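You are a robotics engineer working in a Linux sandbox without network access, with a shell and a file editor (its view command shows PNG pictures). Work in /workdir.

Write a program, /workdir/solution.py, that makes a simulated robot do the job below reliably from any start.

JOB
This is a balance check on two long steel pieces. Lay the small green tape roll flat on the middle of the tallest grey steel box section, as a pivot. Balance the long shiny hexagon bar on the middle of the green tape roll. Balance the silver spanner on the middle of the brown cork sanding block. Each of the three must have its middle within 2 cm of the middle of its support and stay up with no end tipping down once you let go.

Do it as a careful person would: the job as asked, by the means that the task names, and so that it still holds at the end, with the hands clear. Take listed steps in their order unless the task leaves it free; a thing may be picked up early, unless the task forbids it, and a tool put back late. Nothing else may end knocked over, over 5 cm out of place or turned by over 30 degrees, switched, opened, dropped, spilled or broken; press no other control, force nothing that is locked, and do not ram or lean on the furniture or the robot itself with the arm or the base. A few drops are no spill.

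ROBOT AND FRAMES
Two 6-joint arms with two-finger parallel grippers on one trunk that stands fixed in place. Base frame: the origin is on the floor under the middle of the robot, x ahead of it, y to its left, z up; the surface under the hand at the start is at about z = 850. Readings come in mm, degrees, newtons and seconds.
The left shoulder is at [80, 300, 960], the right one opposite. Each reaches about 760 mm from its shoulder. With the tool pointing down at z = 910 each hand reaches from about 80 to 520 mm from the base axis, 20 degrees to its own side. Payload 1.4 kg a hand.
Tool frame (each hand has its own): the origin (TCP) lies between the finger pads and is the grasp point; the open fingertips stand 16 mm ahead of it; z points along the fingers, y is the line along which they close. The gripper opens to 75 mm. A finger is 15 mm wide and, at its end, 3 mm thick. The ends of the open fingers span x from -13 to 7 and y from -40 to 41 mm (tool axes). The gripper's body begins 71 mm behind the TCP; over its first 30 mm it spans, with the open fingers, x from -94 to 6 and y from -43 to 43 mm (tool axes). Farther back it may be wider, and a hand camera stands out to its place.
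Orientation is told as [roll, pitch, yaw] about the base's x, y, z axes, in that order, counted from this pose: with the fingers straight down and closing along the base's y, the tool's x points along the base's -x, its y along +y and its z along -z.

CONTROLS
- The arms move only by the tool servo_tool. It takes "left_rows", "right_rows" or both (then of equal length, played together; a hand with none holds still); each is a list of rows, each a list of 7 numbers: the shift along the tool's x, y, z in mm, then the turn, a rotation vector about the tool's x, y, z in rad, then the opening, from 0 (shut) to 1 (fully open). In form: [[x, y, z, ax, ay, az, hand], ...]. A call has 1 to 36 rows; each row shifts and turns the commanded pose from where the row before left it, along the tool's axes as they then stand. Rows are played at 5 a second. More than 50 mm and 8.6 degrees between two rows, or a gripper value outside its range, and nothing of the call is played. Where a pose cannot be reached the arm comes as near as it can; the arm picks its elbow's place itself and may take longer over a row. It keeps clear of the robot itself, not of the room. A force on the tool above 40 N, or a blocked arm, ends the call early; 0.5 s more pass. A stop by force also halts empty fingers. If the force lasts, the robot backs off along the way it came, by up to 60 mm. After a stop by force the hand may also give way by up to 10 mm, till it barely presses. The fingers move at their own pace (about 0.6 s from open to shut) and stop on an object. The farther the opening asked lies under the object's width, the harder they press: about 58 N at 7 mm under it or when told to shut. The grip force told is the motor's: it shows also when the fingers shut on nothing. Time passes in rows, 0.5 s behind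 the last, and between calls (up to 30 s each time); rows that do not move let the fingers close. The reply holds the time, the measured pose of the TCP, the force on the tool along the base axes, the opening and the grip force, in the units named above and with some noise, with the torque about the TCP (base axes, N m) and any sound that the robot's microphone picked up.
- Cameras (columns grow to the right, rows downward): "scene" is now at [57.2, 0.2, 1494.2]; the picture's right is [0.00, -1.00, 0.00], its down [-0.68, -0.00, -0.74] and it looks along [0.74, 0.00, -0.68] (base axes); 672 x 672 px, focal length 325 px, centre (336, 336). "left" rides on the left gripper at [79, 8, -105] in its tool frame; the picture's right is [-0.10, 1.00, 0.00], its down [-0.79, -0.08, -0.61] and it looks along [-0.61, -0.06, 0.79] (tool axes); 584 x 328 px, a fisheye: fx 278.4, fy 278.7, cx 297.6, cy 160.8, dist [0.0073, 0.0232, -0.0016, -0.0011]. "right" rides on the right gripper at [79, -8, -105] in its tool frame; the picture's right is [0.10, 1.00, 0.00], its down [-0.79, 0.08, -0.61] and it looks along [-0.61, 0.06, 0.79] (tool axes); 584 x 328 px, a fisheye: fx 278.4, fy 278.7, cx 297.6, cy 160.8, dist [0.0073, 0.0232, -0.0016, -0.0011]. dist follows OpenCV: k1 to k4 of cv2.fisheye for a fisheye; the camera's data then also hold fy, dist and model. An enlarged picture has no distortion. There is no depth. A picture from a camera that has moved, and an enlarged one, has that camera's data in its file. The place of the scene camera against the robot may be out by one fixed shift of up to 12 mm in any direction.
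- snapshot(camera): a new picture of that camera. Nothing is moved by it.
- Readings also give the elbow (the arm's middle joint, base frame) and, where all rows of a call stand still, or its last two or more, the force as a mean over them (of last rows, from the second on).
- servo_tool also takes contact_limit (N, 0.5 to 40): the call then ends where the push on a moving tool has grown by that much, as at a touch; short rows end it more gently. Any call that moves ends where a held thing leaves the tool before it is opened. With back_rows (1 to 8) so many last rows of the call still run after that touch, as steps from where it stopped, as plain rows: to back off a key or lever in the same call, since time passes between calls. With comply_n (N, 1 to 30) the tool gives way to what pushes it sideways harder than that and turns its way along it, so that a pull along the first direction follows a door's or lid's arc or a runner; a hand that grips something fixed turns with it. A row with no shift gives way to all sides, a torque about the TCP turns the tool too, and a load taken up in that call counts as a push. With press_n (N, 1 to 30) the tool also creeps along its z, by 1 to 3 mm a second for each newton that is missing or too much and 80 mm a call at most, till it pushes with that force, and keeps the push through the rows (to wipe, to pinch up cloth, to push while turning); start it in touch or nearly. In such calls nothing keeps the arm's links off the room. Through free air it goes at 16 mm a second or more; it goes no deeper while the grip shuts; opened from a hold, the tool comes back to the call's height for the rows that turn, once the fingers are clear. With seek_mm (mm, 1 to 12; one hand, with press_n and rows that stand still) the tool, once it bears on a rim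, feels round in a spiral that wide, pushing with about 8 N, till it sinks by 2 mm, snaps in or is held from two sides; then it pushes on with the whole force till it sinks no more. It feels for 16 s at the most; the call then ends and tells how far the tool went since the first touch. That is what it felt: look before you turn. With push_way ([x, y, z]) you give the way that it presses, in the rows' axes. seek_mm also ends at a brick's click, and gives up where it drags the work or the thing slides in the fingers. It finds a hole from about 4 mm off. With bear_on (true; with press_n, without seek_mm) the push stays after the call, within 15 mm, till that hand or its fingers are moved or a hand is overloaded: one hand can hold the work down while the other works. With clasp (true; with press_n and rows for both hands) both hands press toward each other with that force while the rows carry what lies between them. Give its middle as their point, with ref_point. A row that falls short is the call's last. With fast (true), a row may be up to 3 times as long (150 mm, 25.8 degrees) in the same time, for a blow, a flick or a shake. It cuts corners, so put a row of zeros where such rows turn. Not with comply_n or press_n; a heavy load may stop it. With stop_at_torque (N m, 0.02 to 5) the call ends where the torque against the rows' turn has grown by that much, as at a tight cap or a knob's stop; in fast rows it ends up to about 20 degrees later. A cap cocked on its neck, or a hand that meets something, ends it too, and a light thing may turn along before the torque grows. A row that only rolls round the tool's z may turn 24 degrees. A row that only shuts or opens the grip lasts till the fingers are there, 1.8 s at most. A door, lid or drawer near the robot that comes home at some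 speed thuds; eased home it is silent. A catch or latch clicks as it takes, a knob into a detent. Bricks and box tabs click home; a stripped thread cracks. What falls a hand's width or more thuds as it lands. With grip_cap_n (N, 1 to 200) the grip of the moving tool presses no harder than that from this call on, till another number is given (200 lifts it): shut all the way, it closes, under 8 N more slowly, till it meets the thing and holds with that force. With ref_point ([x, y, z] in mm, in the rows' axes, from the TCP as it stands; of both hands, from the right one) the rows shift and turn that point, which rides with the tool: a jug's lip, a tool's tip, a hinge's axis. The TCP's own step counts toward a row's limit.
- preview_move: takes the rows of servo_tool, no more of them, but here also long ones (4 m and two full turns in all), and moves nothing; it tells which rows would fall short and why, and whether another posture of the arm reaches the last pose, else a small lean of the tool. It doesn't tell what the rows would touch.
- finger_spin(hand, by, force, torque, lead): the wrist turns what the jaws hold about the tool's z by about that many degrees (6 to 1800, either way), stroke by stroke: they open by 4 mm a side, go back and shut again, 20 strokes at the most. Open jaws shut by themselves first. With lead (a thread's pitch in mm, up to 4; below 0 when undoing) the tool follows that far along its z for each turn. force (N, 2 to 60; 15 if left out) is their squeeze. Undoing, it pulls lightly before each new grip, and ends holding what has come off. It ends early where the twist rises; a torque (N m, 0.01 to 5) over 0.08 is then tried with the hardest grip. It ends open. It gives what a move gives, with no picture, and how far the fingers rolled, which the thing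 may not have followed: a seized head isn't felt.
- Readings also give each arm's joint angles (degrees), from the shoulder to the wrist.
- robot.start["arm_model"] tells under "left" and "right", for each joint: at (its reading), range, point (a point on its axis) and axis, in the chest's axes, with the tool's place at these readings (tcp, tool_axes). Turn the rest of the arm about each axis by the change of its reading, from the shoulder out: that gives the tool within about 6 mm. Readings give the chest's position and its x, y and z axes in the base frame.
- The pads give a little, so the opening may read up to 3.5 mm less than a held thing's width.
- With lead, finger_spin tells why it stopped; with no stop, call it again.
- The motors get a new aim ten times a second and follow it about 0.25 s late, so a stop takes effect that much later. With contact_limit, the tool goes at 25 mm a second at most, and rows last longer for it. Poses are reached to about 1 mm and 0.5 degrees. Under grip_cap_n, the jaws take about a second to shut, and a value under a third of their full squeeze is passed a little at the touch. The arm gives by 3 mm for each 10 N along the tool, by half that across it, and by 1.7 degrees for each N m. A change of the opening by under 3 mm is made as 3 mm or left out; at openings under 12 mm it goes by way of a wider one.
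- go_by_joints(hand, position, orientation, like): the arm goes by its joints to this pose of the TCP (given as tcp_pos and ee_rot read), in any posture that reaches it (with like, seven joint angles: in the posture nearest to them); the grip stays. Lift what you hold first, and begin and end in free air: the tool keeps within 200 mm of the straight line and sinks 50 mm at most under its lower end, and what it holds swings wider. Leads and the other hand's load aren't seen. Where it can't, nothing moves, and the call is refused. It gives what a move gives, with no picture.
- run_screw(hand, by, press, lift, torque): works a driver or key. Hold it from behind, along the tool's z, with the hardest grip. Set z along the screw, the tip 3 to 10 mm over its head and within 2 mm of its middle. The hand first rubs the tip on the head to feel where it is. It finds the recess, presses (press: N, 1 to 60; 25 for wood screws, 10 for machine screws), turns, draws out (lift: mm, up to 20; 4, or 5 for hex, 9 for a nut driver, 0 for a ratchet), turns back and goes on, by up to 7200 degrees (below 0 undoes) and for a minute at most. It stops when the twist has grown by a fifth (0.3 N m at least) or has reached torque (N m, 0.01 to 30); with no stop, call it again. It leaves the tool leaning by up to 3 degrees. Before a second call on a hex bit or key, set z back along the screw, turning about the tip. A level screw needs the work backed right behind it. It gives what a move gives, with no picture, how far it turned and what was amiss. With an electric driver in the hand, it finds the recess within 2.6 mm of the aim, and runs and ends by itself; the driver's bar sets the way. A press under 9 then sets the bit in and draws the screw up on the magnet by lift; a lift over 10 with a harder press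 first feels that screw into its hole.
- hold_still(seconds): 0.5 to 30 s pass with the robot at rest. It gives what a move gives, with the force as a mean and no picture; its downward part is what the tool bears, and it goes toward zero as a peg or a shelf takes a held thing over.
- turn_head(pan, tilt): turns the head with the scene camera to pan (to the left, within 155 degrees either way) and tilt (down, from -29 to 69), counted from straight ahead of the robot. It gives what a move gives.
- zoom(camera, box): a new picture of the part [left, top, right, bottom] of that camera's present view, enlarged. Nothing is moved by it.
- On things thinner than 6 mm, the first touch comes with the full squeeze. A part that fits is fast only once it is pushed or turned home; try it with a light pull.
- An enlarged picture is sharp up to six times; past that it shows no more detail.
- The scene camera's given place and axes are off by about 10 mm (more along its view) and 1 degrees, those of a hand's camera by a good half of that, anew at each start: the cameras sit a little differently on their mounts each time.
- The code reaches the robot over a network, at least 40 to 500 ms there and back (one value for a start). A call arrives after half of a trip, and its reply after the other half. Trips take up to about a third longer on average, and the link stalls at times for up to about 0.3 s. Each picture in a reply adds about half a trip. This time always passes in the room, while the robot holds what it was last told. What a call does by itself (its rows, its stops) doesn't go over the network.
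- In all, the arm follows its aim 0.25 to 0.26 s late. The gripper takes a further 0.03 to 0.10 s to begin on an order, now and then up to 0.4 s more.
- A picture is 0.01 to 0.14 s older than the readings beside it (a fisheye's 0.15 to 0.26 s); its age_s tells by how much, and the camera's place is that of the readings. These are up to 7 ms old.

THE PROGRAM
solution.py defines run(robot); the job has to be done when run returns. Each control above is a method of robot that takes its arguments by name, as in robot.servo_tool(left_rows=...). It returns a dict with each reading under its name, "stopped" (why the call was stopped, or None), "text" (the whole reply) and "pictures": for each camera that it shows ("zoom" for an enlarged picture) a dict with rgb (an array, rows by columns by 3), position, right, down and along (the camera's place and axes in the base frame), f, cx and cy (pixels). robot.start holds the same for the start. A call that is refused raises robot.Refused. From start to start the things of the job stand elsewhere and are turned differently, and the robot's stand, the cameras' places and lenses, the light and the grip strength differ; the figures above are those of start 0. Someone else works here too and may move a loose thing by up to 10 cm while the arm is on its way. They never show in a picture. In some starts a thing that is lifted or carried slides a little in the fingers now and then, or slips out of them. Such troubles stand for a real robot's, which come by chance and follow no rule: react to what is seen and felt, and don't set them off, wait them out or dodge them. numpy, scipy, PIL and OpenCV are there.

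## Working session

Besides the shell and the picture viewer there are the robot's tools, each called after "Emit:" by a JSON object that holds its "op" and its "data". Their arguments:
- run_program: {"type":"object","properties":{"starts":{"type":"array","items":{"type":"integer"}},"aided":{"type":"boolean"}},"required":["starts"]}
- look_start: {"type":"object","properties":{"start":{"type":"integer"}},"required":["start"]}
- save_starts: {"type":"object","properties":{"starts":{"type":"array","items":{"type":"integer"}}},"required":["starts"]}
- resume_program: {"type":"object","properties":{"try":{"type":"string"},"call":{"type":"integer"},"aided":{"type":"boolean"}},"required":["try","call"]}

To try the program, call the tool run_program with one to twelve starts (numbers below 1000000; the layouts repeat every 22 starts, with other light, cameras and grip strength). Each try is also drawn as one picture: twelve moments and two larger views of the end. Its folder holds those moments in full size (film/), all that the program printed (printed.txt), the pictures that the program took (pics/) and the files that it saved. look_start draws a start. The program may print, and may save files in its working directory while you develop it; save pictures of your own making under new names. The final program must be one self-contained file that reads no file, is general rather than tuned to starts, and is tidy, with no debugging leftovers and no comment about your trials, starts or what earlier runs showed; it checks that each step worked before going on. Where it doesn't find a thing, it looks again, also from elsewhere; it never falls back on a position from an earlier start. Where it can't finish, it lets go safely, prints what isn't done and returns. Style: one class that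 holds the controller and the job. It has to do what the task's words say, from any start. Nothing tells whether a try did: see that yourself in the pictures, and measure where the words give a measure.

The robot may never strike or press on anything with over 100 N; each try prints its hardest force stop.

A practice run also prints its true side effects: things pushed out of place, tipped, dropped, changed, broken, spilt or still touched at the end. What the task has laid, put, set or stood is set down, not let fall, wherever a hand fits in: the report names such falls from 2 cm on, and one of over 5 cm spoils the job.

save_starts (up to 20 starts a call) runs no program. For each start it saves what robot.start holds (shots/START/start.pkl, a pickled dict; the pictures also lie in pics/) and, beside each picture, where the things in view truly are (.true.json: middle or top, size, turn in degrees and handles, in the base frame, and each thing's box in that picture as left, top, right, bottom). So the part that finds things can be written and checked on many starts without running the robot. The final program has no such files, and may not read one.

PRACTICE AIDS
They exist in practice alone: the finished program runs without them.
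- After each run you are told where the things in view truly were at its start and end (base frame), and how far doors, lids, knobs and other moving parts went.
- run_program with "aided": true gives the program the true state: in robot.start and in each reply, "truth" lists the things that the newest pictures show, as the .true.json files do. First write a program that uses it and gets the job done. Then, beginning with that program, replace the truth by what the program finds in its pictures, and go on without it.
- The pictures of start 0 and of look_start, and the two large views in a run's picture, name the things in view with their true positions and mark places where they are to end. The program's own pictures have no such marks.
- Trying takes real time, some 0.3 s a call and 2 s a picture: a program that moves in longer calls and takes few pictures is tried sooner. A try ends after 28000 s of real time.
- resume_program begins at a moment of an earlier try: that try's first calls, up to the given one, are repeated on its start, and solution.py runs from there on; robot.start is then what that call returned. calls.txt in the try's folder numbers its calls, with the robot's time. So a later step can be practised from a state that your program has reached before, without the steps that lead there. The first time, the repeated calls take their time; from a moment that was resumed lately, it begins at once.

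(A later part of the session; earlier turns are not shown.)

```bash
cd /workdir; for n in 157 137; do echo == $n; grep -v "  find [cs]\|  find tall\|held\|lies on" runs/013_start$n/out.txt | cut -c1-130; done; for n in 126 128 129 130; do echo == $n; grep -B3 -A6 Setback runs/013_start$n/out.txt | grep -v "find [ct]a\|find cork"| cut -c1-130; done; echo == 132; grep -A8 "hexagon bar right" runs/013_start132/out.txt | head -20;  grep "find hexa" runs/013_start132/out.txt | head -4
```

```text
== 157
  find tape True 0.94 err [1.0, -0.0, 0.0]
  find hexa True 0.71 err [0.0, -1.0, -0.0]
tape roll right tilt 30 shift 0 az 0 spot None call 75
   confirm tape True 0.94 shift [ 0.2 -0. ] err [ 1.7 -0.3] call 80
   confirm tape True 0.91 shift [-0.5 -0.6] err [ 1.2 -0.9] call 83
   lower False [ 0.3  0.1 -0.9  0.1 -0.1] n 5 Fz [0.6, 1.8, 1.0, 2.4]
Setback: the tape roll left the fingers.
  find tape True 0.94 err [1.0, -0.0, 0.0]
  find hexa True 0.70 err [0.0, -1.0, -0.0]
tape roll right tilt 30 shift 0 az 0 spot None call 98
   confirm tape True 0.94 shift [0. 0.] err [ 0.9 -0.2] call 103
   confirm tape True 0.91 shift [-0.3 -0.6] err [ 0.7 -0.9] call 106
   lower False [-0.7  1.2 -0.5  0.1 -0.2] n 5 Fz [1.5, 1.6, 3.9, 3.0]
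   confirm tall True 0.84 shift [-0.2 -2. ] err [ 1.1 -1.9] call 121
   inhand tape [-3.3  3.  -1.6] 1 59.8
   lower True [1.6 0.  0.7 0.  1. ] n 8 Fz [1.1, 2.8, 4.9, 5.1]
  find tape True 0.82 err [-5.0, 6.0, 11.0]
  find hexa True 0.71 err [0.0, -1.0, -0.0]
tape roll right tilt 30 shift 0 az -15 spot None call 148
   confirm tape True 0.82 shift [-3.4 -3.4] err [-8.6  2.2] call 152
   confirm tape True 0.63 shift [-0.8 -1. ] err [-9.4  1.2] call 155
   lower False [-0.  -0.5 -3.2  0.1 -0.9] n 2 Fz [-5.3, 2.0, 2.6]
   confirm tall True 0.83 shift [0.2 0.4] err [1.9 0.1] call 165
   inhand tape [  9.3   0.8 -10.7] 1 59.2
   lower True [ 6.9 -1.3  7.3 -0.   3.4] n 7 Fz [6.4, 6.4, 7.3, 7.9]
  find tape True 0.90 err [-6.0, 4.0, 8.0]
  find hexa True 0.71 err [0.0, -0.0, -0.0]
hexagon bar right tilt 39 shift 0 az 0 spot None call 186
   confirm hexa True 0.74 shift [ 0.2 -0. ] err [ 0.6 -0. ] call 191
   confirm hexa True 0.75 shift [ 0.7 -3. ] err [ 1.3 -3. ] call 194
   lower False [ 0.9  0.3  0.2 -0.1  0. ] n 5 Fz [1.8, 0.4, 2.9, 0.7]
Setback: the hexagon bar left the fingers.
  find tape True 0.90 err [-6.0, 4.0, 8.0]
  find hexa True 0.79 err [0.0, -0.0, 0.0]
hexagon bar right tilt 36 shift 0 az -1 spot None call 215
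   confirm hexa True 0.69 shift [-0.5 -0.6] err [-0.4 -0.7] call 220
   confirm hexa True 0.58 shift [-0.  -2.4] err [-0.4 -3.1] call 223
   lower False [-0.3 -0.6 -1.7  0.2 -0.2] n 5 Fz [0.7, 3.3, 2.7, -0.5]
   confirm tape True 0.90 shift [-0.4 -2.4] err [-6.2  2.1] call 242
   inhand hexa [-0.7  3.  -2.1] 29 15.0
   lower True [ 2.2 -1.3 -4.9 -0.1  0.2] n 6 Fz [-0.4, 1.1, 0.6, 1.6]
  find tape True 0.85 err [-5.0, 4.0, 8.0]
  find hexa True 0.70 err [-1.0, 2.0, 3.0]
spanner right tilt 30 shift 0 az -1 spot None call 263
   confirm span True 0.77 shift [ 0.5 -2.4] err [-0.4 -1.1] call 268
   confirm span True 0.77 shift [ 0.2 -0.6] err [-0.2 -1.7] call 271
   lower True [ 0.2  0.3 -2.2  0.2  0.4] n 9 Fz [4.7, 5.2, 7.5, 7.9]
Setback: the spanner left the fingers.
  find tape True 0.87 err [-6.0, 3.0, 8.0]
  find hexa True 0.71 err [-1.0, 2.0, 3.0]
spanner right tilt 30 shift 0 az -1 spot None call 291
   confirm span True 0.74 shift [-0.  -1.8] err [-0.2 -0.8] call 296
   confirm span True 0.74 shift [-0.  -1.2] err [-0.3 -2. ] call 299
   lower True [-0.2 -0.7 -2.4  0.  -0.2] n 9 Fz [3.1, 6.1, 6.0, 9.3]
   confirm cork True 0.78 shift [-0.4  0.1] err [0.7 0.9] call 318
   inhand span [ 0.4  1.7 -2.6] 2 12.3
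   lower True [ 2.4  2.   1.8 -0.1  0.6] n 6 Fz [-2.8, 0.6, 1.8, 4.0]
  find tape True 0.87 err [-6.0, 3.0, 8.0]
  find hexa True 0.71 err [-1.0, 2.0, 3.0]
cpu 59.081942292
== 137
  find tape True 0.90 err [1.0, -1.0, 0.0]
  find hexa True 0.87 err [3.0, 1.0, -0.0]
tape roll right tilt 21 shift 0 az 45 spot None call 75
   confirm tape True 0.94 shift [ 1.1 -0.1] err [ 2.4 -0.6] call 80
   confirm tape True 0.89 shift [0.3 0.2] err [ 2.7 -0.4] call 84
   lower False [-0.5  1.2 -0.6  0.1  0.5] n 5 Fz [1.3, 1.9, 2.0, 0.7]
Setback: the tape roll left the fingers.
  find tape True 0.90 err [2.0, -1.0, 0.0]
  find hexa True 0.87 err [3.0, 0.0, -0.0]
tape roll right tilt 21 shift 0 az 45 spot None call 100
   confirm tape True 0.94 shift [0.7 0.1] err [ 2.5 -1. ] call 105
   confirm tape True 0.89 shift [0.7 0.1] err [ 3.2 -0.9] call 108
   lower False [ 0.7  1.4 -1.   0.   0.2] n 6 Fz [0.4, 1.9, 1.4, 1.6]
   confirm tall True 0.48 shift [-0.5 -0.4] err [-1.   0.1] call 122
   inhand tape [ -2.1   4.6 -11.3] 2 60.5
   lower True [ 3.5 -0.  10.1 -0.3  1.9] n 5 Fz [2.5, 6.0, 6.8, 8.8]
  find tape True 0.90 err [-5.0, 1.0, 10.0]
  find hexa True 0.88 err [3.0, 0.0, -0.0]
hexagon bar right tilt 33 shift 0 az 1 spot None call 143
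   confirm hexa True 0.78 shift [ 0.8 -0.6] err [ 3.5 -0.3] call 148
   confirm hexa True 0.81 shift [0.8 0. ] err [ 4.3 -0.3] call 151
   lower False [ 0.2 -0.7 -0.3 -0.  -0.3] n 3 Fz [-0.2, 2.3, 1.5, 2.8]
   confirm tape True 0.75 shift [-0.5 -3.3] err [-5.6 -2.5] call 163
   inhand hexa [-3.4  3.2 -0.9] 0 13.3
   lower True [ 5.3  3.1 -7.5  0.3  1.2] n 11 Fz [-0.2, 0.3, 1.2, 4.0]
  find tape True 0.88 err [-4.0, 1.0, 10.0]
  find hexa True 0.76 err [-1.0, -1.0, 3.0]
spanner left tilt 21 shift 0 az 0 spot None call 188
   confirm span True 0.75 shift [ 0.3 -1.2] err [ 0.  -0.2] call 192
   confirm span True 0.74 shift [0.5 0. ] err [ 0.5 -0.2] call 195
   lower True [-0.5 -0.9 -0.4  0.  -0. ] n 8 Fz [3.1, 4.6, 7.0, 7.7]
Setback: the spanner left the fingers.
  find tape True 0.89 err [-4.0, 1.0, 10.0]
  find hexa True 0.76 err [-1.0, 0.0, 3.0]
spanner left tilt 33 shift 0 az -2 spot None call 216
   confirm span True 0.76 shift [ 0.2 -0.6] err [1.1 1.1] call 220
   confirm span True 0.78 shift [ 0.2 -0.6] err [1.3 0.5] call 223
   lower True [-0.3 -0.1 -0.1  0.2 -0.2] n 7 Fz [3.7, 6.3, 5.5, 10.1]
   confirm cork True 0.72 shift [-0.2  1. ] err [0.1 0.1] call 239
   inhand span [ 0.5  0.  -1. ] 1 12.2
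   lower True [4.7 2.8 0.3 0.  1.7] n 8 Fz [2.3, 2.8, 2.4, 0.8]
  find tape True 0.89 err [-4.0, 1.0, 10.0]
  find hexa True 0.75 err [-1.0, 0.0, 3.0]
cpu 49.96917316
== 126
   confirm span True 0.75 shift [ 0.3 -0.6] err [-0.1  0.2] call 175
   confirm span True 0.73 shift [0.2 1.2] err [0.2 1.4] call 178
   lower True [ 1.   0.6 -0.2  0.1  0.2] n 7 Fz [1.4, 3.5, 6.4, 7.0]
Setback: the spanner left the fingers.
  find hexa True 0.72 err [-1.0, 0.0, 3.0]
  find span True 0.79 err [0.0, 0.0, 0.0]
spanner left tilt 21 shift 0 az 4 spot None call 196
== 128
hexagon bar right tilt 39 shift 12 az 0 spot None call 116
   confirm hexa True 0.70 shift [ 0.5 -1.9] err [ 2.6 -1.6] call 120
   confirm hexa False -0.16 shift [0. 0.] err [-77.6 -31.8] call 123
Setback: the hexagon bar is no longer where it was.
  find hexa True 0.77 err [1.0, -0.0, 0.0]
  find span True 0.75 err [-0.0, 0.0, 0.0]
hexagon bar left tilt 27 shift 0 az -3 spot [530.0827989   29.24971294 857.5          0.        ] call 129
== 129
tape roll left tilt 42 shift 0 az -5 spot None call 75
   confirm tape True 0.93 shift [ 0.2 -0.5] err [ 2.6 -0.7] call 79
   confirm tape False 0.16 shift [0. 0.] err [-95.2  20. ] call 82
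Setback: the tape roll is no longer where it was.
  find hexa True 0.78 err [2.0, 1.0, -0.0]
  find span True 0.73 err [1.0, 1.0, 0.0]
tape roll left tilt 42 shift 0 az -40 spot None call 88
== 130
  find span True 0.72 err [0.0, 1.0, 0.0]
hexagon bar right tilt 24 shift 0 az 0 spot None call 116
   confirm hexa False -0.01 shift [0. 0.] err [-36.5 -46.6] call 121
Setback: the hexagon bar is no longer where it was.
  find hexa True 0.84 err [2.0, -0.0, 0.0]
  find span True 0.72 err [0.0, 1.0, 0.0]
hexagon bar right tilt 24 shift 0 az 2 spot None call 128
== 132
hexagon bar right tilt 39 shift 24 az 0 spot None call 116
   confirm hexa True 0.77 shift [ 0.5 -1.8] err [ 2.3 -0.9] call 121
   confirm hexa True 0.74 shift [ 0.5 -0.6] err [ 2.8 -1.4] call 125
   lower False [ 0.2  0.3 -2.5  0.2 -0.2] n 5 Fz [1.2, 0.7, 2.1, 2.4]
   confirm tape True 0.53 shift [-0.1 -0.6] err [ 1.9 -0.8] call 141
   inhand hexa [-2.4  0.5  0.7] 0 13.3
   lower True [ 7.8  0.2 -1.1  0.1  1.6] n 8 Fz [-0.1, 2.2, 1.3, 0.0]
  find tall True 0.74 err [1.0, -0.0, 0.0]
  find cork True 0.79 err [1.0, 1.0, 0.0]
  find hexa True 0.86 err [2.0, 1.0, -0.0]
  find hexa True 0.86 err [2.0, 1.0, -0.0]
  find hexa True 0.88 err [130.0, -60.0, -98.0]
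  find hexa True 0.88 err [130.0, -60.0, -98.0]
```

```bash
cd /workdir && wc -l main.py hooks.py dev.py && sed -n 1,420p main.py
```

```text
 1015 main.py
   68 hooks.py
   33 dev.py
 1116 total
"""Balance check: tape roll on the tall box section, hexagon bar on the tape, spanner on the cork block.

Lengths are in mm and angles in degrees. A tool pose is (x, y, z, azimuth, tilt): the fingers close
along a level line and lean forward by the tilt. A thing's place is (x, y, z, yaw) of its middle.
"""
from collections import Counter
from itertools import product
from types import SimpleNamespace as Record

import cv2
import numpy as np
from scipy.spatial import cKDTree
from scipy.spatial.transform import Rotation

TAPE, BOX, BAR, SPANNER, CORK = "tape roll", "tall box section", "hexagon bar", "spanner", "cork block"
SUPPORT = {TAPE: BOX, BAR: TAPE, SPANNER: CORK}
SIZE = {BOX: (150, 50, 80), CORK: (110, 62, 30), TAPE: (62, 62, 19), BAR: (240, 15, 15), SPANNER: (174, 30, 9)}
# gap: opening on the way in and out; width: opening that shows a hold; tips: fingertips above the
# thing's underside; shifts: how far short of its middle it may be taken.
GRIP = {
    TAPE: Record(gap=75, width=(54, 66), force=25, tips=3, shifts=(0,)),
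    BAR: Record(gap=40, width=(10, 19), force=200, tips=1.5, shifts=(0, 12, 24)),
    SPANNER: Record(gap=40, width=(7, 19), force=200, tips=0, shifts=(0,)),
}
# Distance of a middle from its seat: beyond the first it is set anew, beyond the second the step is not done.
CENTRED, ACCEPTED = 13, 18
TRIES = 7

TABLE = 850.0
SIDE = {"left": 1, "right": -1}
JOINTS = (0, 1, 3, 4, 5, 6)
FULL_GAP = 75.0
PAD = np.array([0.0, 0.0, 10.0])
TOOL_DOWN = np.diag([-1.0, 1.0, -1.0])
UP = np.array([0.0, 0.0, 1.0, 0.0, 0.0])
BLOCKED = 100
# Stations on the way to a working pose: so far behind it and so far above it.
FAR_LOOK, NEAR_LOOK, HOVER = (100, 70), (20, 35), (0, 20)
# Bearing and distance from the arm's base, height, azimuth and tilt (left arm; mirrored for the right).
PARKED = (70, 260, 1000, 70, 15)
CALIBRATION_POSES = ((5, 400, 1000, -45, 18), (0, 330, 1000, 0, 25), (-20, 380, 1000, -25, 35),
                     (-30, 450, 990, 30, 25), (-40, 480, 1000, -40, 25), (-25, 420, 1000, -90, 22),
                     (-25, 360, 985, -10, 6), (0, 430, 1000, 35, 25))
SEARCH_POSES = ((15, 360, 1050, 0, 8), (-15, 420, 1050, 20, 10), (-10, 440, 1050, -70, 10), (-40, 400, 1050, -10, 10))

# Unknown errors: a mount (shift, turn) for each head pan; a mount, joint zeros and a base for each arm.
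HEAD_PANS, HEAD_TILT = (-30, 30, 0), 50
SLOT = {0: 0, -30: 6, 30: 12, "left": 18, "right": 36}
DEGREE = np.pi / 180
ERROR_SPREAD = np.array(
    [10, 10, 15, DEGREE, DEGREE, DEGREE] + 2 * ([5] * 3 + [0.5 * DEGREE] * 3)
    + 2 * ([5, 5, 10] + [0.7 * DEGREE] * 3 + [1.5 * DEGREE] * 5 + [4 * DEGREE] + [5] * 3 + [0.4 * DEGREE] * 3))
MAP_CORNER, MAP_SHAPE = np.array([220.0, -760.0]), (800, 1560)

# Agreement of edges needed to find a thing anywhere, and to confirm it where it is expected.
FOUND, CONFIRMED = 0.5, 0.4
YAWS = {TAPE: [0], BOX: range(-90, 90, 4), CORK: range(-90, 90, 5), BAR: range(-90, 90, 2),
        SPANNER: range(-180, 180, 3)}
# Least brightness and greenness of the upper face, next to the table's.
LEAST_TINT = {TAPE: (-0.6, 0.25), BOX: (-0.2, -0.05), CORK: (0.3, 0.05), BAR: (-0.1, 0.01), SPANNER: (-0.1, 0.01)}


# ---------------------------------------------------------------- geometry

def tool_axes(pose):
    """Rotation matrices of tool poses."""
    azimuth, tilt = np.radians(pose[..., 3]), np.radians(pose[..., 4])
    z = np.stack([np.cos(azimuth) * np.sin(tilt), np.sin(azimuth) * np.sin(tilt), -np.cos(tilt)], -1)
    y = np.stack([-np.sin(azimuth), np.cos(azimuth), np.zeros_like(azimuth)], -1)
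    return np.stack([np.cross(y, z), y, z], -1)


def turn(vector):
    return Rotation.from_rotvec(vector).as_matrix()


def heading(degrees):
    angle = np.radians(degrees)
    return np.stack([np.cos(angle), np.sin(angle), np.zeros_like(angle)], -1)


def put(points, place):
    """Points of a thing's own frame in the base frame, for one place or many."""
    place = np.asarray(place, float)[..., None, :]
    return (place[..., :3] + points[:, :1] * heading(place[..., 3]) + points[:, 1:2] * heading(place[..., 3] + 90)
            + points[:, 2:] * [0, 0, 1])


def lattice(*axes):
    return np.stack(np.meshgrid(*axes, indexing="ij"), -1).reshape(-1, len(axes)).astype(float)


def body_points(name):
    """Points that fill a thing, in its own frame."""
    points = lattice(*(np.linspace(-side / 2, side / 2, int(side / 7) + 2) for side in SIZE[name]))
    return points[np.hypot(points[:, 0], points[:, 1]) < SIZE[name][0] / 2 + 1] if name == TAPE else points


def over(places, support, place, margin):
    """Whether these places lie over a support that stands at this place."""
    away = places[..., :3] - place[:3]
    return ((np.abs(away @ heading(place[3])) < SIZE[support][0] / 2 + margin)
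            & (np.abs(away @ heading(place[3] + 90)) < SIZE[support][1] / 2 + margin))


def hand_bodies(gap):
    """Convex sets of points in the tool frame that cover each finger and the gripper's body."""
    tip, root = lattice((-7, 6), (0, 4), [16]), lattice((-52, 7), (0, 36), [-55])
    finger = np.linspace(tip, root, 6).reshape(-1, 3) + [0, gap / 2, 0]
    return [finger, finger * [1, -1, 1], lattice((-94, -40, 7), np.linspace(-75, 75, 7), (-62, -100))]


def hand_spheres(gap):
    """Spheres (x, y, z, radius) in the tool frame that cover fingers, body, camera and wrist."""
    fingers = [(x, side * (gap / 2 + out), z, radius) for side in (-1, 1)
               for x, out, z, radius in ((0, 1, 10, 5), (-5, 5, -6, 11), (-15, 10, -25, 17), (-30, 16, -50, 26))]
    body = [(x, y, -90, 26) for x in (-72, -44, -16) for y in (-22, 22)]
    rest = [(25, 0, -112, 12), (50, 0, -110, 12), (80, 0, -107, 20), (-44, 0, -130, 42), (-44, 0, -175, 50)]
    return np.array(fingers + body + rest, float)


def load_spheres(name, hold, tilt):
    """Spheres in the tool frame that cover a thing held level, with its middle at hold."""
    length, width, height = SIZE[name]
    if name == TAPE:
        points, radius = (length - height) / 2 * heading(np.arange(0, 360, 45)), height / 2
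    else:
        points, radius = lattice(np.linspace(8 - length / 2, length / 2 - 8, 13), [0], [0]), 10
    return np.c_[hold + points @ tool_axes(np.array([0, 0, 0, 0, tilt])), np.full(len(points), radius)]


def planned_hold(name, tilt, shift):
    """The thing's middle in the tool frame when it is taken with this tilt, so far short of its middle."""
    above_tips = 6 * np.cos(np.radians(tilt)) + 5 * np.sin(np.radians(tilt))
    pad = np.array([-shift, 0, GRIP[name].tips + above_tips - SIZE[name][2] / 2])
    return PAD - pad @ tool_axes(np.array([0, 0, 0, 0, tilt]))


def holding_pose(place, tilt, hold):
    """Tool poses that bring the point hold of the tool to these places, with the yaw as azimuth."""
    pose = np.concatenate([place, np.full_like(place[..., :1], tilt)], -1)
    pose[..., :3] -= tool_axes(pose) @ hold
    return pose


def backed(pose, back, up, aside=0):
    """Poses so far behind, above and to the left of these."""
    shift = aside * heading(pose[..., 3] + 90) - back * heading(pose[..., 3])
    return pose + np.concatenate([shift, np.zeros_like(pose[..., :2])], -1) + up * UP


def arm_geometry(start, hand):
    """Link lengths and joint ranges from the robot's own arm model."""
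    model = start["arm_model"][hand]
    points, axes = np.array(model["point"]) + start["chest position"], np.array(model["axis"], float)
    wrist = points[6] + axes[6] * ((points[5] - points[6]) @ axes[6])
    upper, fore = points[3] - points[1], points[4] - points[3]
    lengths = np.linalg.norm([upper, fore, wrist - points[4]], axis=1)
    return Record(points=points, axes=axes, at=np.array(model["at"]), limit=np.array(model["range"])[:, 1],
                  base=np.r_[points[0, :2], points[1, 2]], offset=np.linalg.norm((points[1] - points[0])[:2]),
                  lengths=lengths, bend=model["at"][3] - np.degrees(np.arccos(upper @ fore / lengths[0] / lengths[1])),
                  wrist=np.array(model["tool_axes"]) @ (wrist - model["tcp"] - start["chest position"]))


# ---------------------------------------------------------------- cameras

def twist_at(view, errors):
    twist = view.basis @ errors
    return view.eye + twist[:3], turn(twist[3:])


def corrected(view, errors):
    """The view with its camera where the calibration says that it truly is."""
    eye, rotation = twist_at(view, errors)
    return Record(**{**vars(view), "eye": eye, "axes": view.axes @ rotation.T})


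def project(view, points):
    """Pixels (column, row) at which a view shows points."""
    local = (points - view.eye) @ view.axes.T
    if view.dist is None:
        return local[..., :2] / np.maximum(local[..., 2:], 1e-3) * view.focal + view.centre
    radius = np.hypot(local[..., 0], local[..., 1]) + 1e-9
    angle = np.arctan2(radius, local[..., 2])
    scale = angle * np.polyval([*view.dist[::-1], 1], angle * angle) / radius
    return local[..., :2] * scale[..., None] * view.focal + view.centre


def hidden(view, bodies):
    """The view without the parts that these convex sets of points cover."""
    cover = np.zeros(view.open.shape, np.uint8)
    for points in bodies:
        cv2.fillConvexPoly(cover, cv2.convexHull(np.clip(project(view, points), -3000, 3000).astype(np.int32)), 1)
    return Record(**{**vars(view), "open": view.open * (cv2.dilate(cover, np.ones((7, 7), np.uint8)) == 0)})


def from_above(views, z=TABLE, corner=MAP_CORNER, shape=MAP_SHAPE):
    """Map of the level plane at z (rows along x, columns along y) and the mask of what the views cover."""
    points = lattice(corner[0] + np.arange(shape[0]), corner[1] + np.arange(shape[1]), [z])
    picture, seen = np.zeros((*shape, 3), np.uint8), np.zeros(shape, bool)
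    for view in views:
        pixels = project(view, points).reshape(*shape, 2).astype(np.float32)
        part = cv2.remap(view.open, pixels, None, cv2.INTER_LINEAR) > 0.99
        picture[part] = cv2.remap(view.rgb, pixels, None, cv2.INTER_LINEAR)[part]
        seen |= part
    return picture, seen


def blur(image, sigma):
    return cv2.GaussianBlur(image, (0, 0), sigma)


def texture(picture):
    """Fine pattern of a map, freed of brightness and glare."""
    grey = np.log(cv2.cvtColor(picture, cv2.COLOR_RGB2GRAY).astype(np.float32) + 20)
    band = blur(grey, 1.3) - blur(grey, 4)
    return np.tanh(band / (2 * np.sqrt(blur(band * band, 12)) + 0.01))


def match_patches(first, second, usable, reach, step):
    """Table points of one texture map and the points of another where the same patch is found."""
    half, pairs = 18, []
    edge = half + reach
    usable = cv2.erode(usable.astype(np.uint8), np.ones((2 * half + 5,) * 2, np.uint8))
    for i, j in product(range(edge, MAP_SHAPE[0] - edge, step), range(edge, MAP_SHAPE[1] - edge, step)):
        if not usable[i, j]:
            continue
        fit = cv2.matchTemplate(second[i - edge:i + edge + 1, j - edge:j + edge + 1],
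                                first[i - half:i + half + 1, j - half:j + half + 1], cv2.TM_CCOEFF_NORMED)
        _, peak, _, (b, a) = cv2.minMaxLoc(fit)
        if peak < 0.5 or not (0 < a < 2 * reach and 0 < b < 2 * reach):
            continue
        near = fit[a - 1:a + 2, b - 1:b + 2]
        mixed = (near[0, 2] + near[2, 0] - near[0, 0] - near[2, 2]) / 4
        bend = np.array([[2 * peak - near[0, 1] - near[2, 1], mixed], [mixed, 2 * peak - near[1, 0] - near[1, 2]]])
        weak, strong = np.linalg.eigvalsh(bend)
        if weak > 0.2 * strong:
            fine = np.linalg.solve(bend, [(near[2, 1] - near[0, 1]) / 2, (near[1, 2] - near[1, 0]) / 2])
            pairs.append([[i, j], fine + [i + a - reach, j + b - reach]])
    pairs = np.reshape(pairs, (-1, 2, 2)) + MAP_CORNER
    return np.concatenate([pairs, np.full((len(pairs), 2, 1), TABLE)], -1)


def table_hits(view, rays, errors):
    """Where rays of a view meet the table, and how that changes with the errors."""
    eye, rotation = twist_at(view, errors)
    rays = rays @ rotation.T
    rays = rays * (TABLE - eye[2]) / rays[:, 2:]
    motion = np.concatenate([np.broadcast_to(np.eye(3), (len(rays), 3, 3)), np.cross(np.eye(3), rays[:, None])], 1)
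    slope = motion[..., :2] - motion[..., 2:] * (rays[:, None, :2] / rays[:, None, 2:])
    return (eye + rays)[:, :2], slope.transpose(0, 2, 1) @ view.basis


def solve_errors(links, errors, scales):
    """Errors under which linked rays meet on the table, and the number of links that hold in each view."""
    for scale in np.repeat(scales, 4):
        normal, gradient, held = np.diag(ERROR_SPREAD ** -2), errors / ERROR_SPREAD ** 2, []
        for first, second in links:
            (a, slope_a), (b, slope_b) = table_hits(*first, errors), table_hits(*second, errors)
            weight = (1 + ((a - b) ** 2).sum(1) / scale ** 2) ** -2
            held.append(int((weight > 0.25).sum()))
            weight = np.repeat(weight, 2) * 20 / (20 + weight.sum()) / max(1, scale / 3) ** 2
            slope = (slope_a - slope_b).reshape(-1, len(errors))
            normal += slope.T @ (slope * weight[:, None])
            gradient += slope.T @ ((a - b).ravel() * weight)
        errors = errors - np.linalg.solve(normal, gradient)
    return errors, held


def standing_points(front, others):
    """Points above the table, from the parallax between the head's front views and its turned views."""
    eye, pitch = front[0].eye, 2
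    picture, seen = from_above(front)
    pattern = texture(picture)[::pitch, ::pitch]
    maps = [(views[0].eye, texture(picture), part) for views in others for picture, part in [from_above(views)]]
    grid = np.stack(np.meshgrid(np.arange(0, MAP_SHAPE[1], pitch), np.arange(0, MAP_SHAPE[0], pitch)), -1)
    ratios, costs = np.arange(0, 1.3, 0.02), []
    for ratio in ratios:
        total, count = np.zeros_like(pattern), np.zeros_like(pattern)
        for other_eye, other, part in maps:
            source = (grid + ratio * (eye - other_eye)[1::-1]).astype(np.float32)
            covered = cv2.remap(part.astype(np.float32), source, None, cv2.INTER_NEAREST)
            total += covered * (cv2.remap(other, source, None, cv2.INTER_LINEAR) - pattern) ** 2
            count += covered
        costs.append((blur(total, 2.5) + 0.02) / (blur(count * pattern ** 2, 2.5) + 0.02))
    costs = np.array(costs)
    best, ratio = costs.min(0), ratios[costs.argmin(0)]
    sure = seen[::pitch, ::pitch] & (best < 0.45) & (best < 0.5 * costs[:2].min(0))
    shadow = np.c_[grid[sure][:, ::-1] + MAP_CORNER, np.full(sure.sum(), TABLE)]
    points = shadow + (eye - shadow) * (ratio[sure] / (1 + ratio[sure]))[:, None]
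    points = points[points[:, 0] > MAP_CORNER[0] + 80]
    for radius, least in ((10, 20), (14, 70), (14, 25)):
        points = points[cKDTree(points).query_ball_point(points, radius, return_length=True) >= least]
    return np.unique(np.round(points / 8), axis=0) * 8


# ---------------------------------------------------------------- finding things

def edge(points, weight, faces=((0, 0, 1), (0, 0, 1)), bulge=0):
    """Samples of an edge: point, tangent, the normals of its two faces, silhouette offset and weight."""
    tangents = np.gradient(points, axis=0)
    tangents /= np.linalg.norm(tangents, axis=1, keepdims=True)
    columns = [points, tangents, *faces, [bulge], [weight / len(points)]]
    return np.hstack([np.broadcast_to(column, (len(points), np.shape(column)[-1])) for column in columns])


def block_edges(size):
    half, edges = np.array(size) / 2, []
    for along, a, b in product(range(3), (-1, 1), (-1, 1)):
        way, first, second = np.roll(np.eye(3), -along, 0) * [[1], [a], [b]]
        points = half * (first + second + np.linspace(-0.85, 0.85, int(size[along] / 9) + 3)[:, None] * way)
        edges.append(edge(points, np.sqrt(size[along]), (first, second)))
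    return edges


def tape_edges():
    out, up = heading(np.arange(0, 360, 10)), np.array([0, 0, 1])
    rings = [edge(radius * out + 9.5 * up, weight) for radius, weight in ((31, 2), (20, 1), (16.5, 1))]
    return rings + [edge(31 * out - 9.5 * up, 2, (out, -up))]


def blanks(length):
    """Lines beside and beyond a slender thing, where an edge along it speaks against a match."""
    end = length / 2
    lines = [([25 - end, 15, 0], [end - 35, 15, 0], -1.0), ([end + 12, 7, 0], [end + 32, 7, 0], -0.6),
             ([-end - 12, 7, 0], [-end - 32, 7, 0], -0.6)]
    return [edge(np.linspace(a, b, int(abs(b[0] - a[0]) / 14) + 2) * [1, side, 1], weight)
            for a, b, weight in lines for side in (-1, 1)]


def bar_edges():
    out, edges = np.roll(heading(np.arange(0, 360, 30)), 1, axis=1), blanks(240)
    for sign in (-1, 1):
        edges.append(edge(np.linspace([-116, 0, 0], [116, 0, 0], 30), 3, bulge=7.4 * sign))
        edges.append(edge(7.4 * out + [120 * sign, 0, 0], 1.5, (out, (sign, 0, 0))))
    return edges


def spanner_edges():
    x, out = np.linspace(-58, 58, 16), heading(np.arange(0, 360, 24))
    edges = blanks(174) + [edge(radius * out + [-75, 0, 4], 1.3) for radius in (6.3, 10.5)]
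    for side in ([1, 1, 1], [1, -1, 1]):
        edges.append(edge(np.c_[x, np.interp(x, (-58, 0, 35, 58), (5.5, 6.2, 7.2, 9.3)), np.ones_like(x)] * side, 2))
        edges.append(edge((15 * heading(np.arange(55, 131, 15)) + [75, 0, 1]) * side, 1))
    return edges


EDGES = {name: np.concatenate(edges) for name, edges in (
    (TAPE, tape_edges()), (BOX, block_edges(SIZE[BOX])), (BAR, bar_edges()),
    (SPANNER, spanner_edges()), (CORK, block_edges(SIZE[CORK])))}


def tints(rgb):
    """Brightness, warmth and greenness on a logarithmic scale."""
    mix = np.array([[0.33, 1, -0.5], [0.33, 0, 1], [0.33, -1, -0.5]], np.float32)
    return np.log(rgb.astype(np.float32) + 20) @ mix


def edge_field(rgb):
    """Each pixel's gradient with its angle doubled; the length tends to 1 on a clear, straight edge."""
    rows, columns = np.gradient(blur(tints(rgb), 0.8), axis=(0, 1))
    parts = [columns ** 2 - rows ** 2, 2 * columns * rows, columns ** 2 + rows ** 2]
    tensor = blur(np.stack([part.sum(-1) for part in parts], -1), 0.8)
    return tensor[..., :2] / (tensor[..., 2:] + 0.03 ** 2)


def sample(image, pixels):
    flat = pixels.reshape(len(pixels), -1, 2).astype(np.float32)
    return cv2.remap(image, flat, None, cv2.INTER_LINEAR)


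def agreement(name, places, views):
    """How well a thing's edges show in the views at each of these places, up to 1."""
    model, total, seen, facing = EDGES[name], 0, 0, 0
    points = put(model[:, :3], places)
    tangents, first, second = (put(model[:, k:k + 3], places * [0, 0, 0, 1]) for k in (3, 6, 9))
    for view in views:
        sight = view.eye - points
        aside = np.cross(tangents, sight)
        rim = points + aside * model[:, 12:13] / np.linalg.norm(aside, axis=-1, keepdims=True)
        pixels = project(view, rim)
        way = (project(view, rim + tangents) - pixels) @ [1, 1j]
        field = sample(view.edges, pixels) @ [1, -1j]
        weight = model[:, 13] * (np.maximum((first * sight).sum(-1), (second * sight).sum(-1)) > 0)
        facing = np.maximum(weight, 0).sum(-1)
        weight = weight * sample(view.open, pixels)
        along = -(field * way / (way.conj() + 1e-9)).real
        total = total + (weight * np.where(weight > 0, along, np.maximum(along, 0))).sum(-1)
        seen = seen + np.maximum(weight, 0).sum(-1)
    return total / np.maximum(seen, 0.45 * facing)


def refine(name, start, views, stiffness=0.0):
    """The nearby place that agrees best with the views, and its agreement; stiffness holds it near the start."""
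    spins = [0] if name == TAPE else np.array([-100, 0, 100]) / SIZE[name][0]
    offsets, place = lattice(range(-6, 7) if name == BAR else range(-2, 3), range(-2, 3), [0], spins), start
    for step in (3, 1.5, 0.7):
        places = np.c_[put(step * offsets[:, :3], place), place[3] + step * offsets[:, 3]]
        scores = agreement(name, places, views)
        best = np.argmax(scores - stiffness * ((places - start)[:, :2] ** 2).sum(1))
        place = places[best]
    return place, scores[best]


def candidates(name, views, middle, reach):
    """Level places within reach of a point where a thing's upper outline fits the views, best first."""
    model = EDGES[name]
    top = model[:, 2].max() if name in (TAPE, BOX, CORK) else 0
    model = model[(np.abs(model[:, 2] - top) < 8) & (np.abs(model[:, 5]) < 0.6)]
    outline = model[:, :3] + np.outer(model[:, 12], [0, 1, 0])
    margin, (rows, columns) = int(np.linalg.norm(outline, axis=1).max() / 2) + 2, reach
    corner = np.subtract(middle[:2], reach)
    picture, _ = from_above(views, middle[2] + top, corner - 2 * margin, [2 * (side + 2 * margin) for side in reach])
    real, imaginary = cv2.split(cv2.resize(edge_field(picture), None, fx=0.5, fy=0.5, interpolation=cv2.INTER_AREA))
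    best, best_yaw = np.full(reach, -np.inf, np.float32), np.zeros(reach)
    for yaw in YAWS[name]:
        cells = np.rint(put(outline, [0, 0, 0, yaw]) / 2).astype(int) + margin
        ways = -model[:, 13] * (put(model[:, 3:6], [0, 0, 0, yaw]) @ [1j, 1, 0]) ** 2
        score = np.zeros(reach, np.float32)
        for (i, j, _), way in zip(cells, ways):
```

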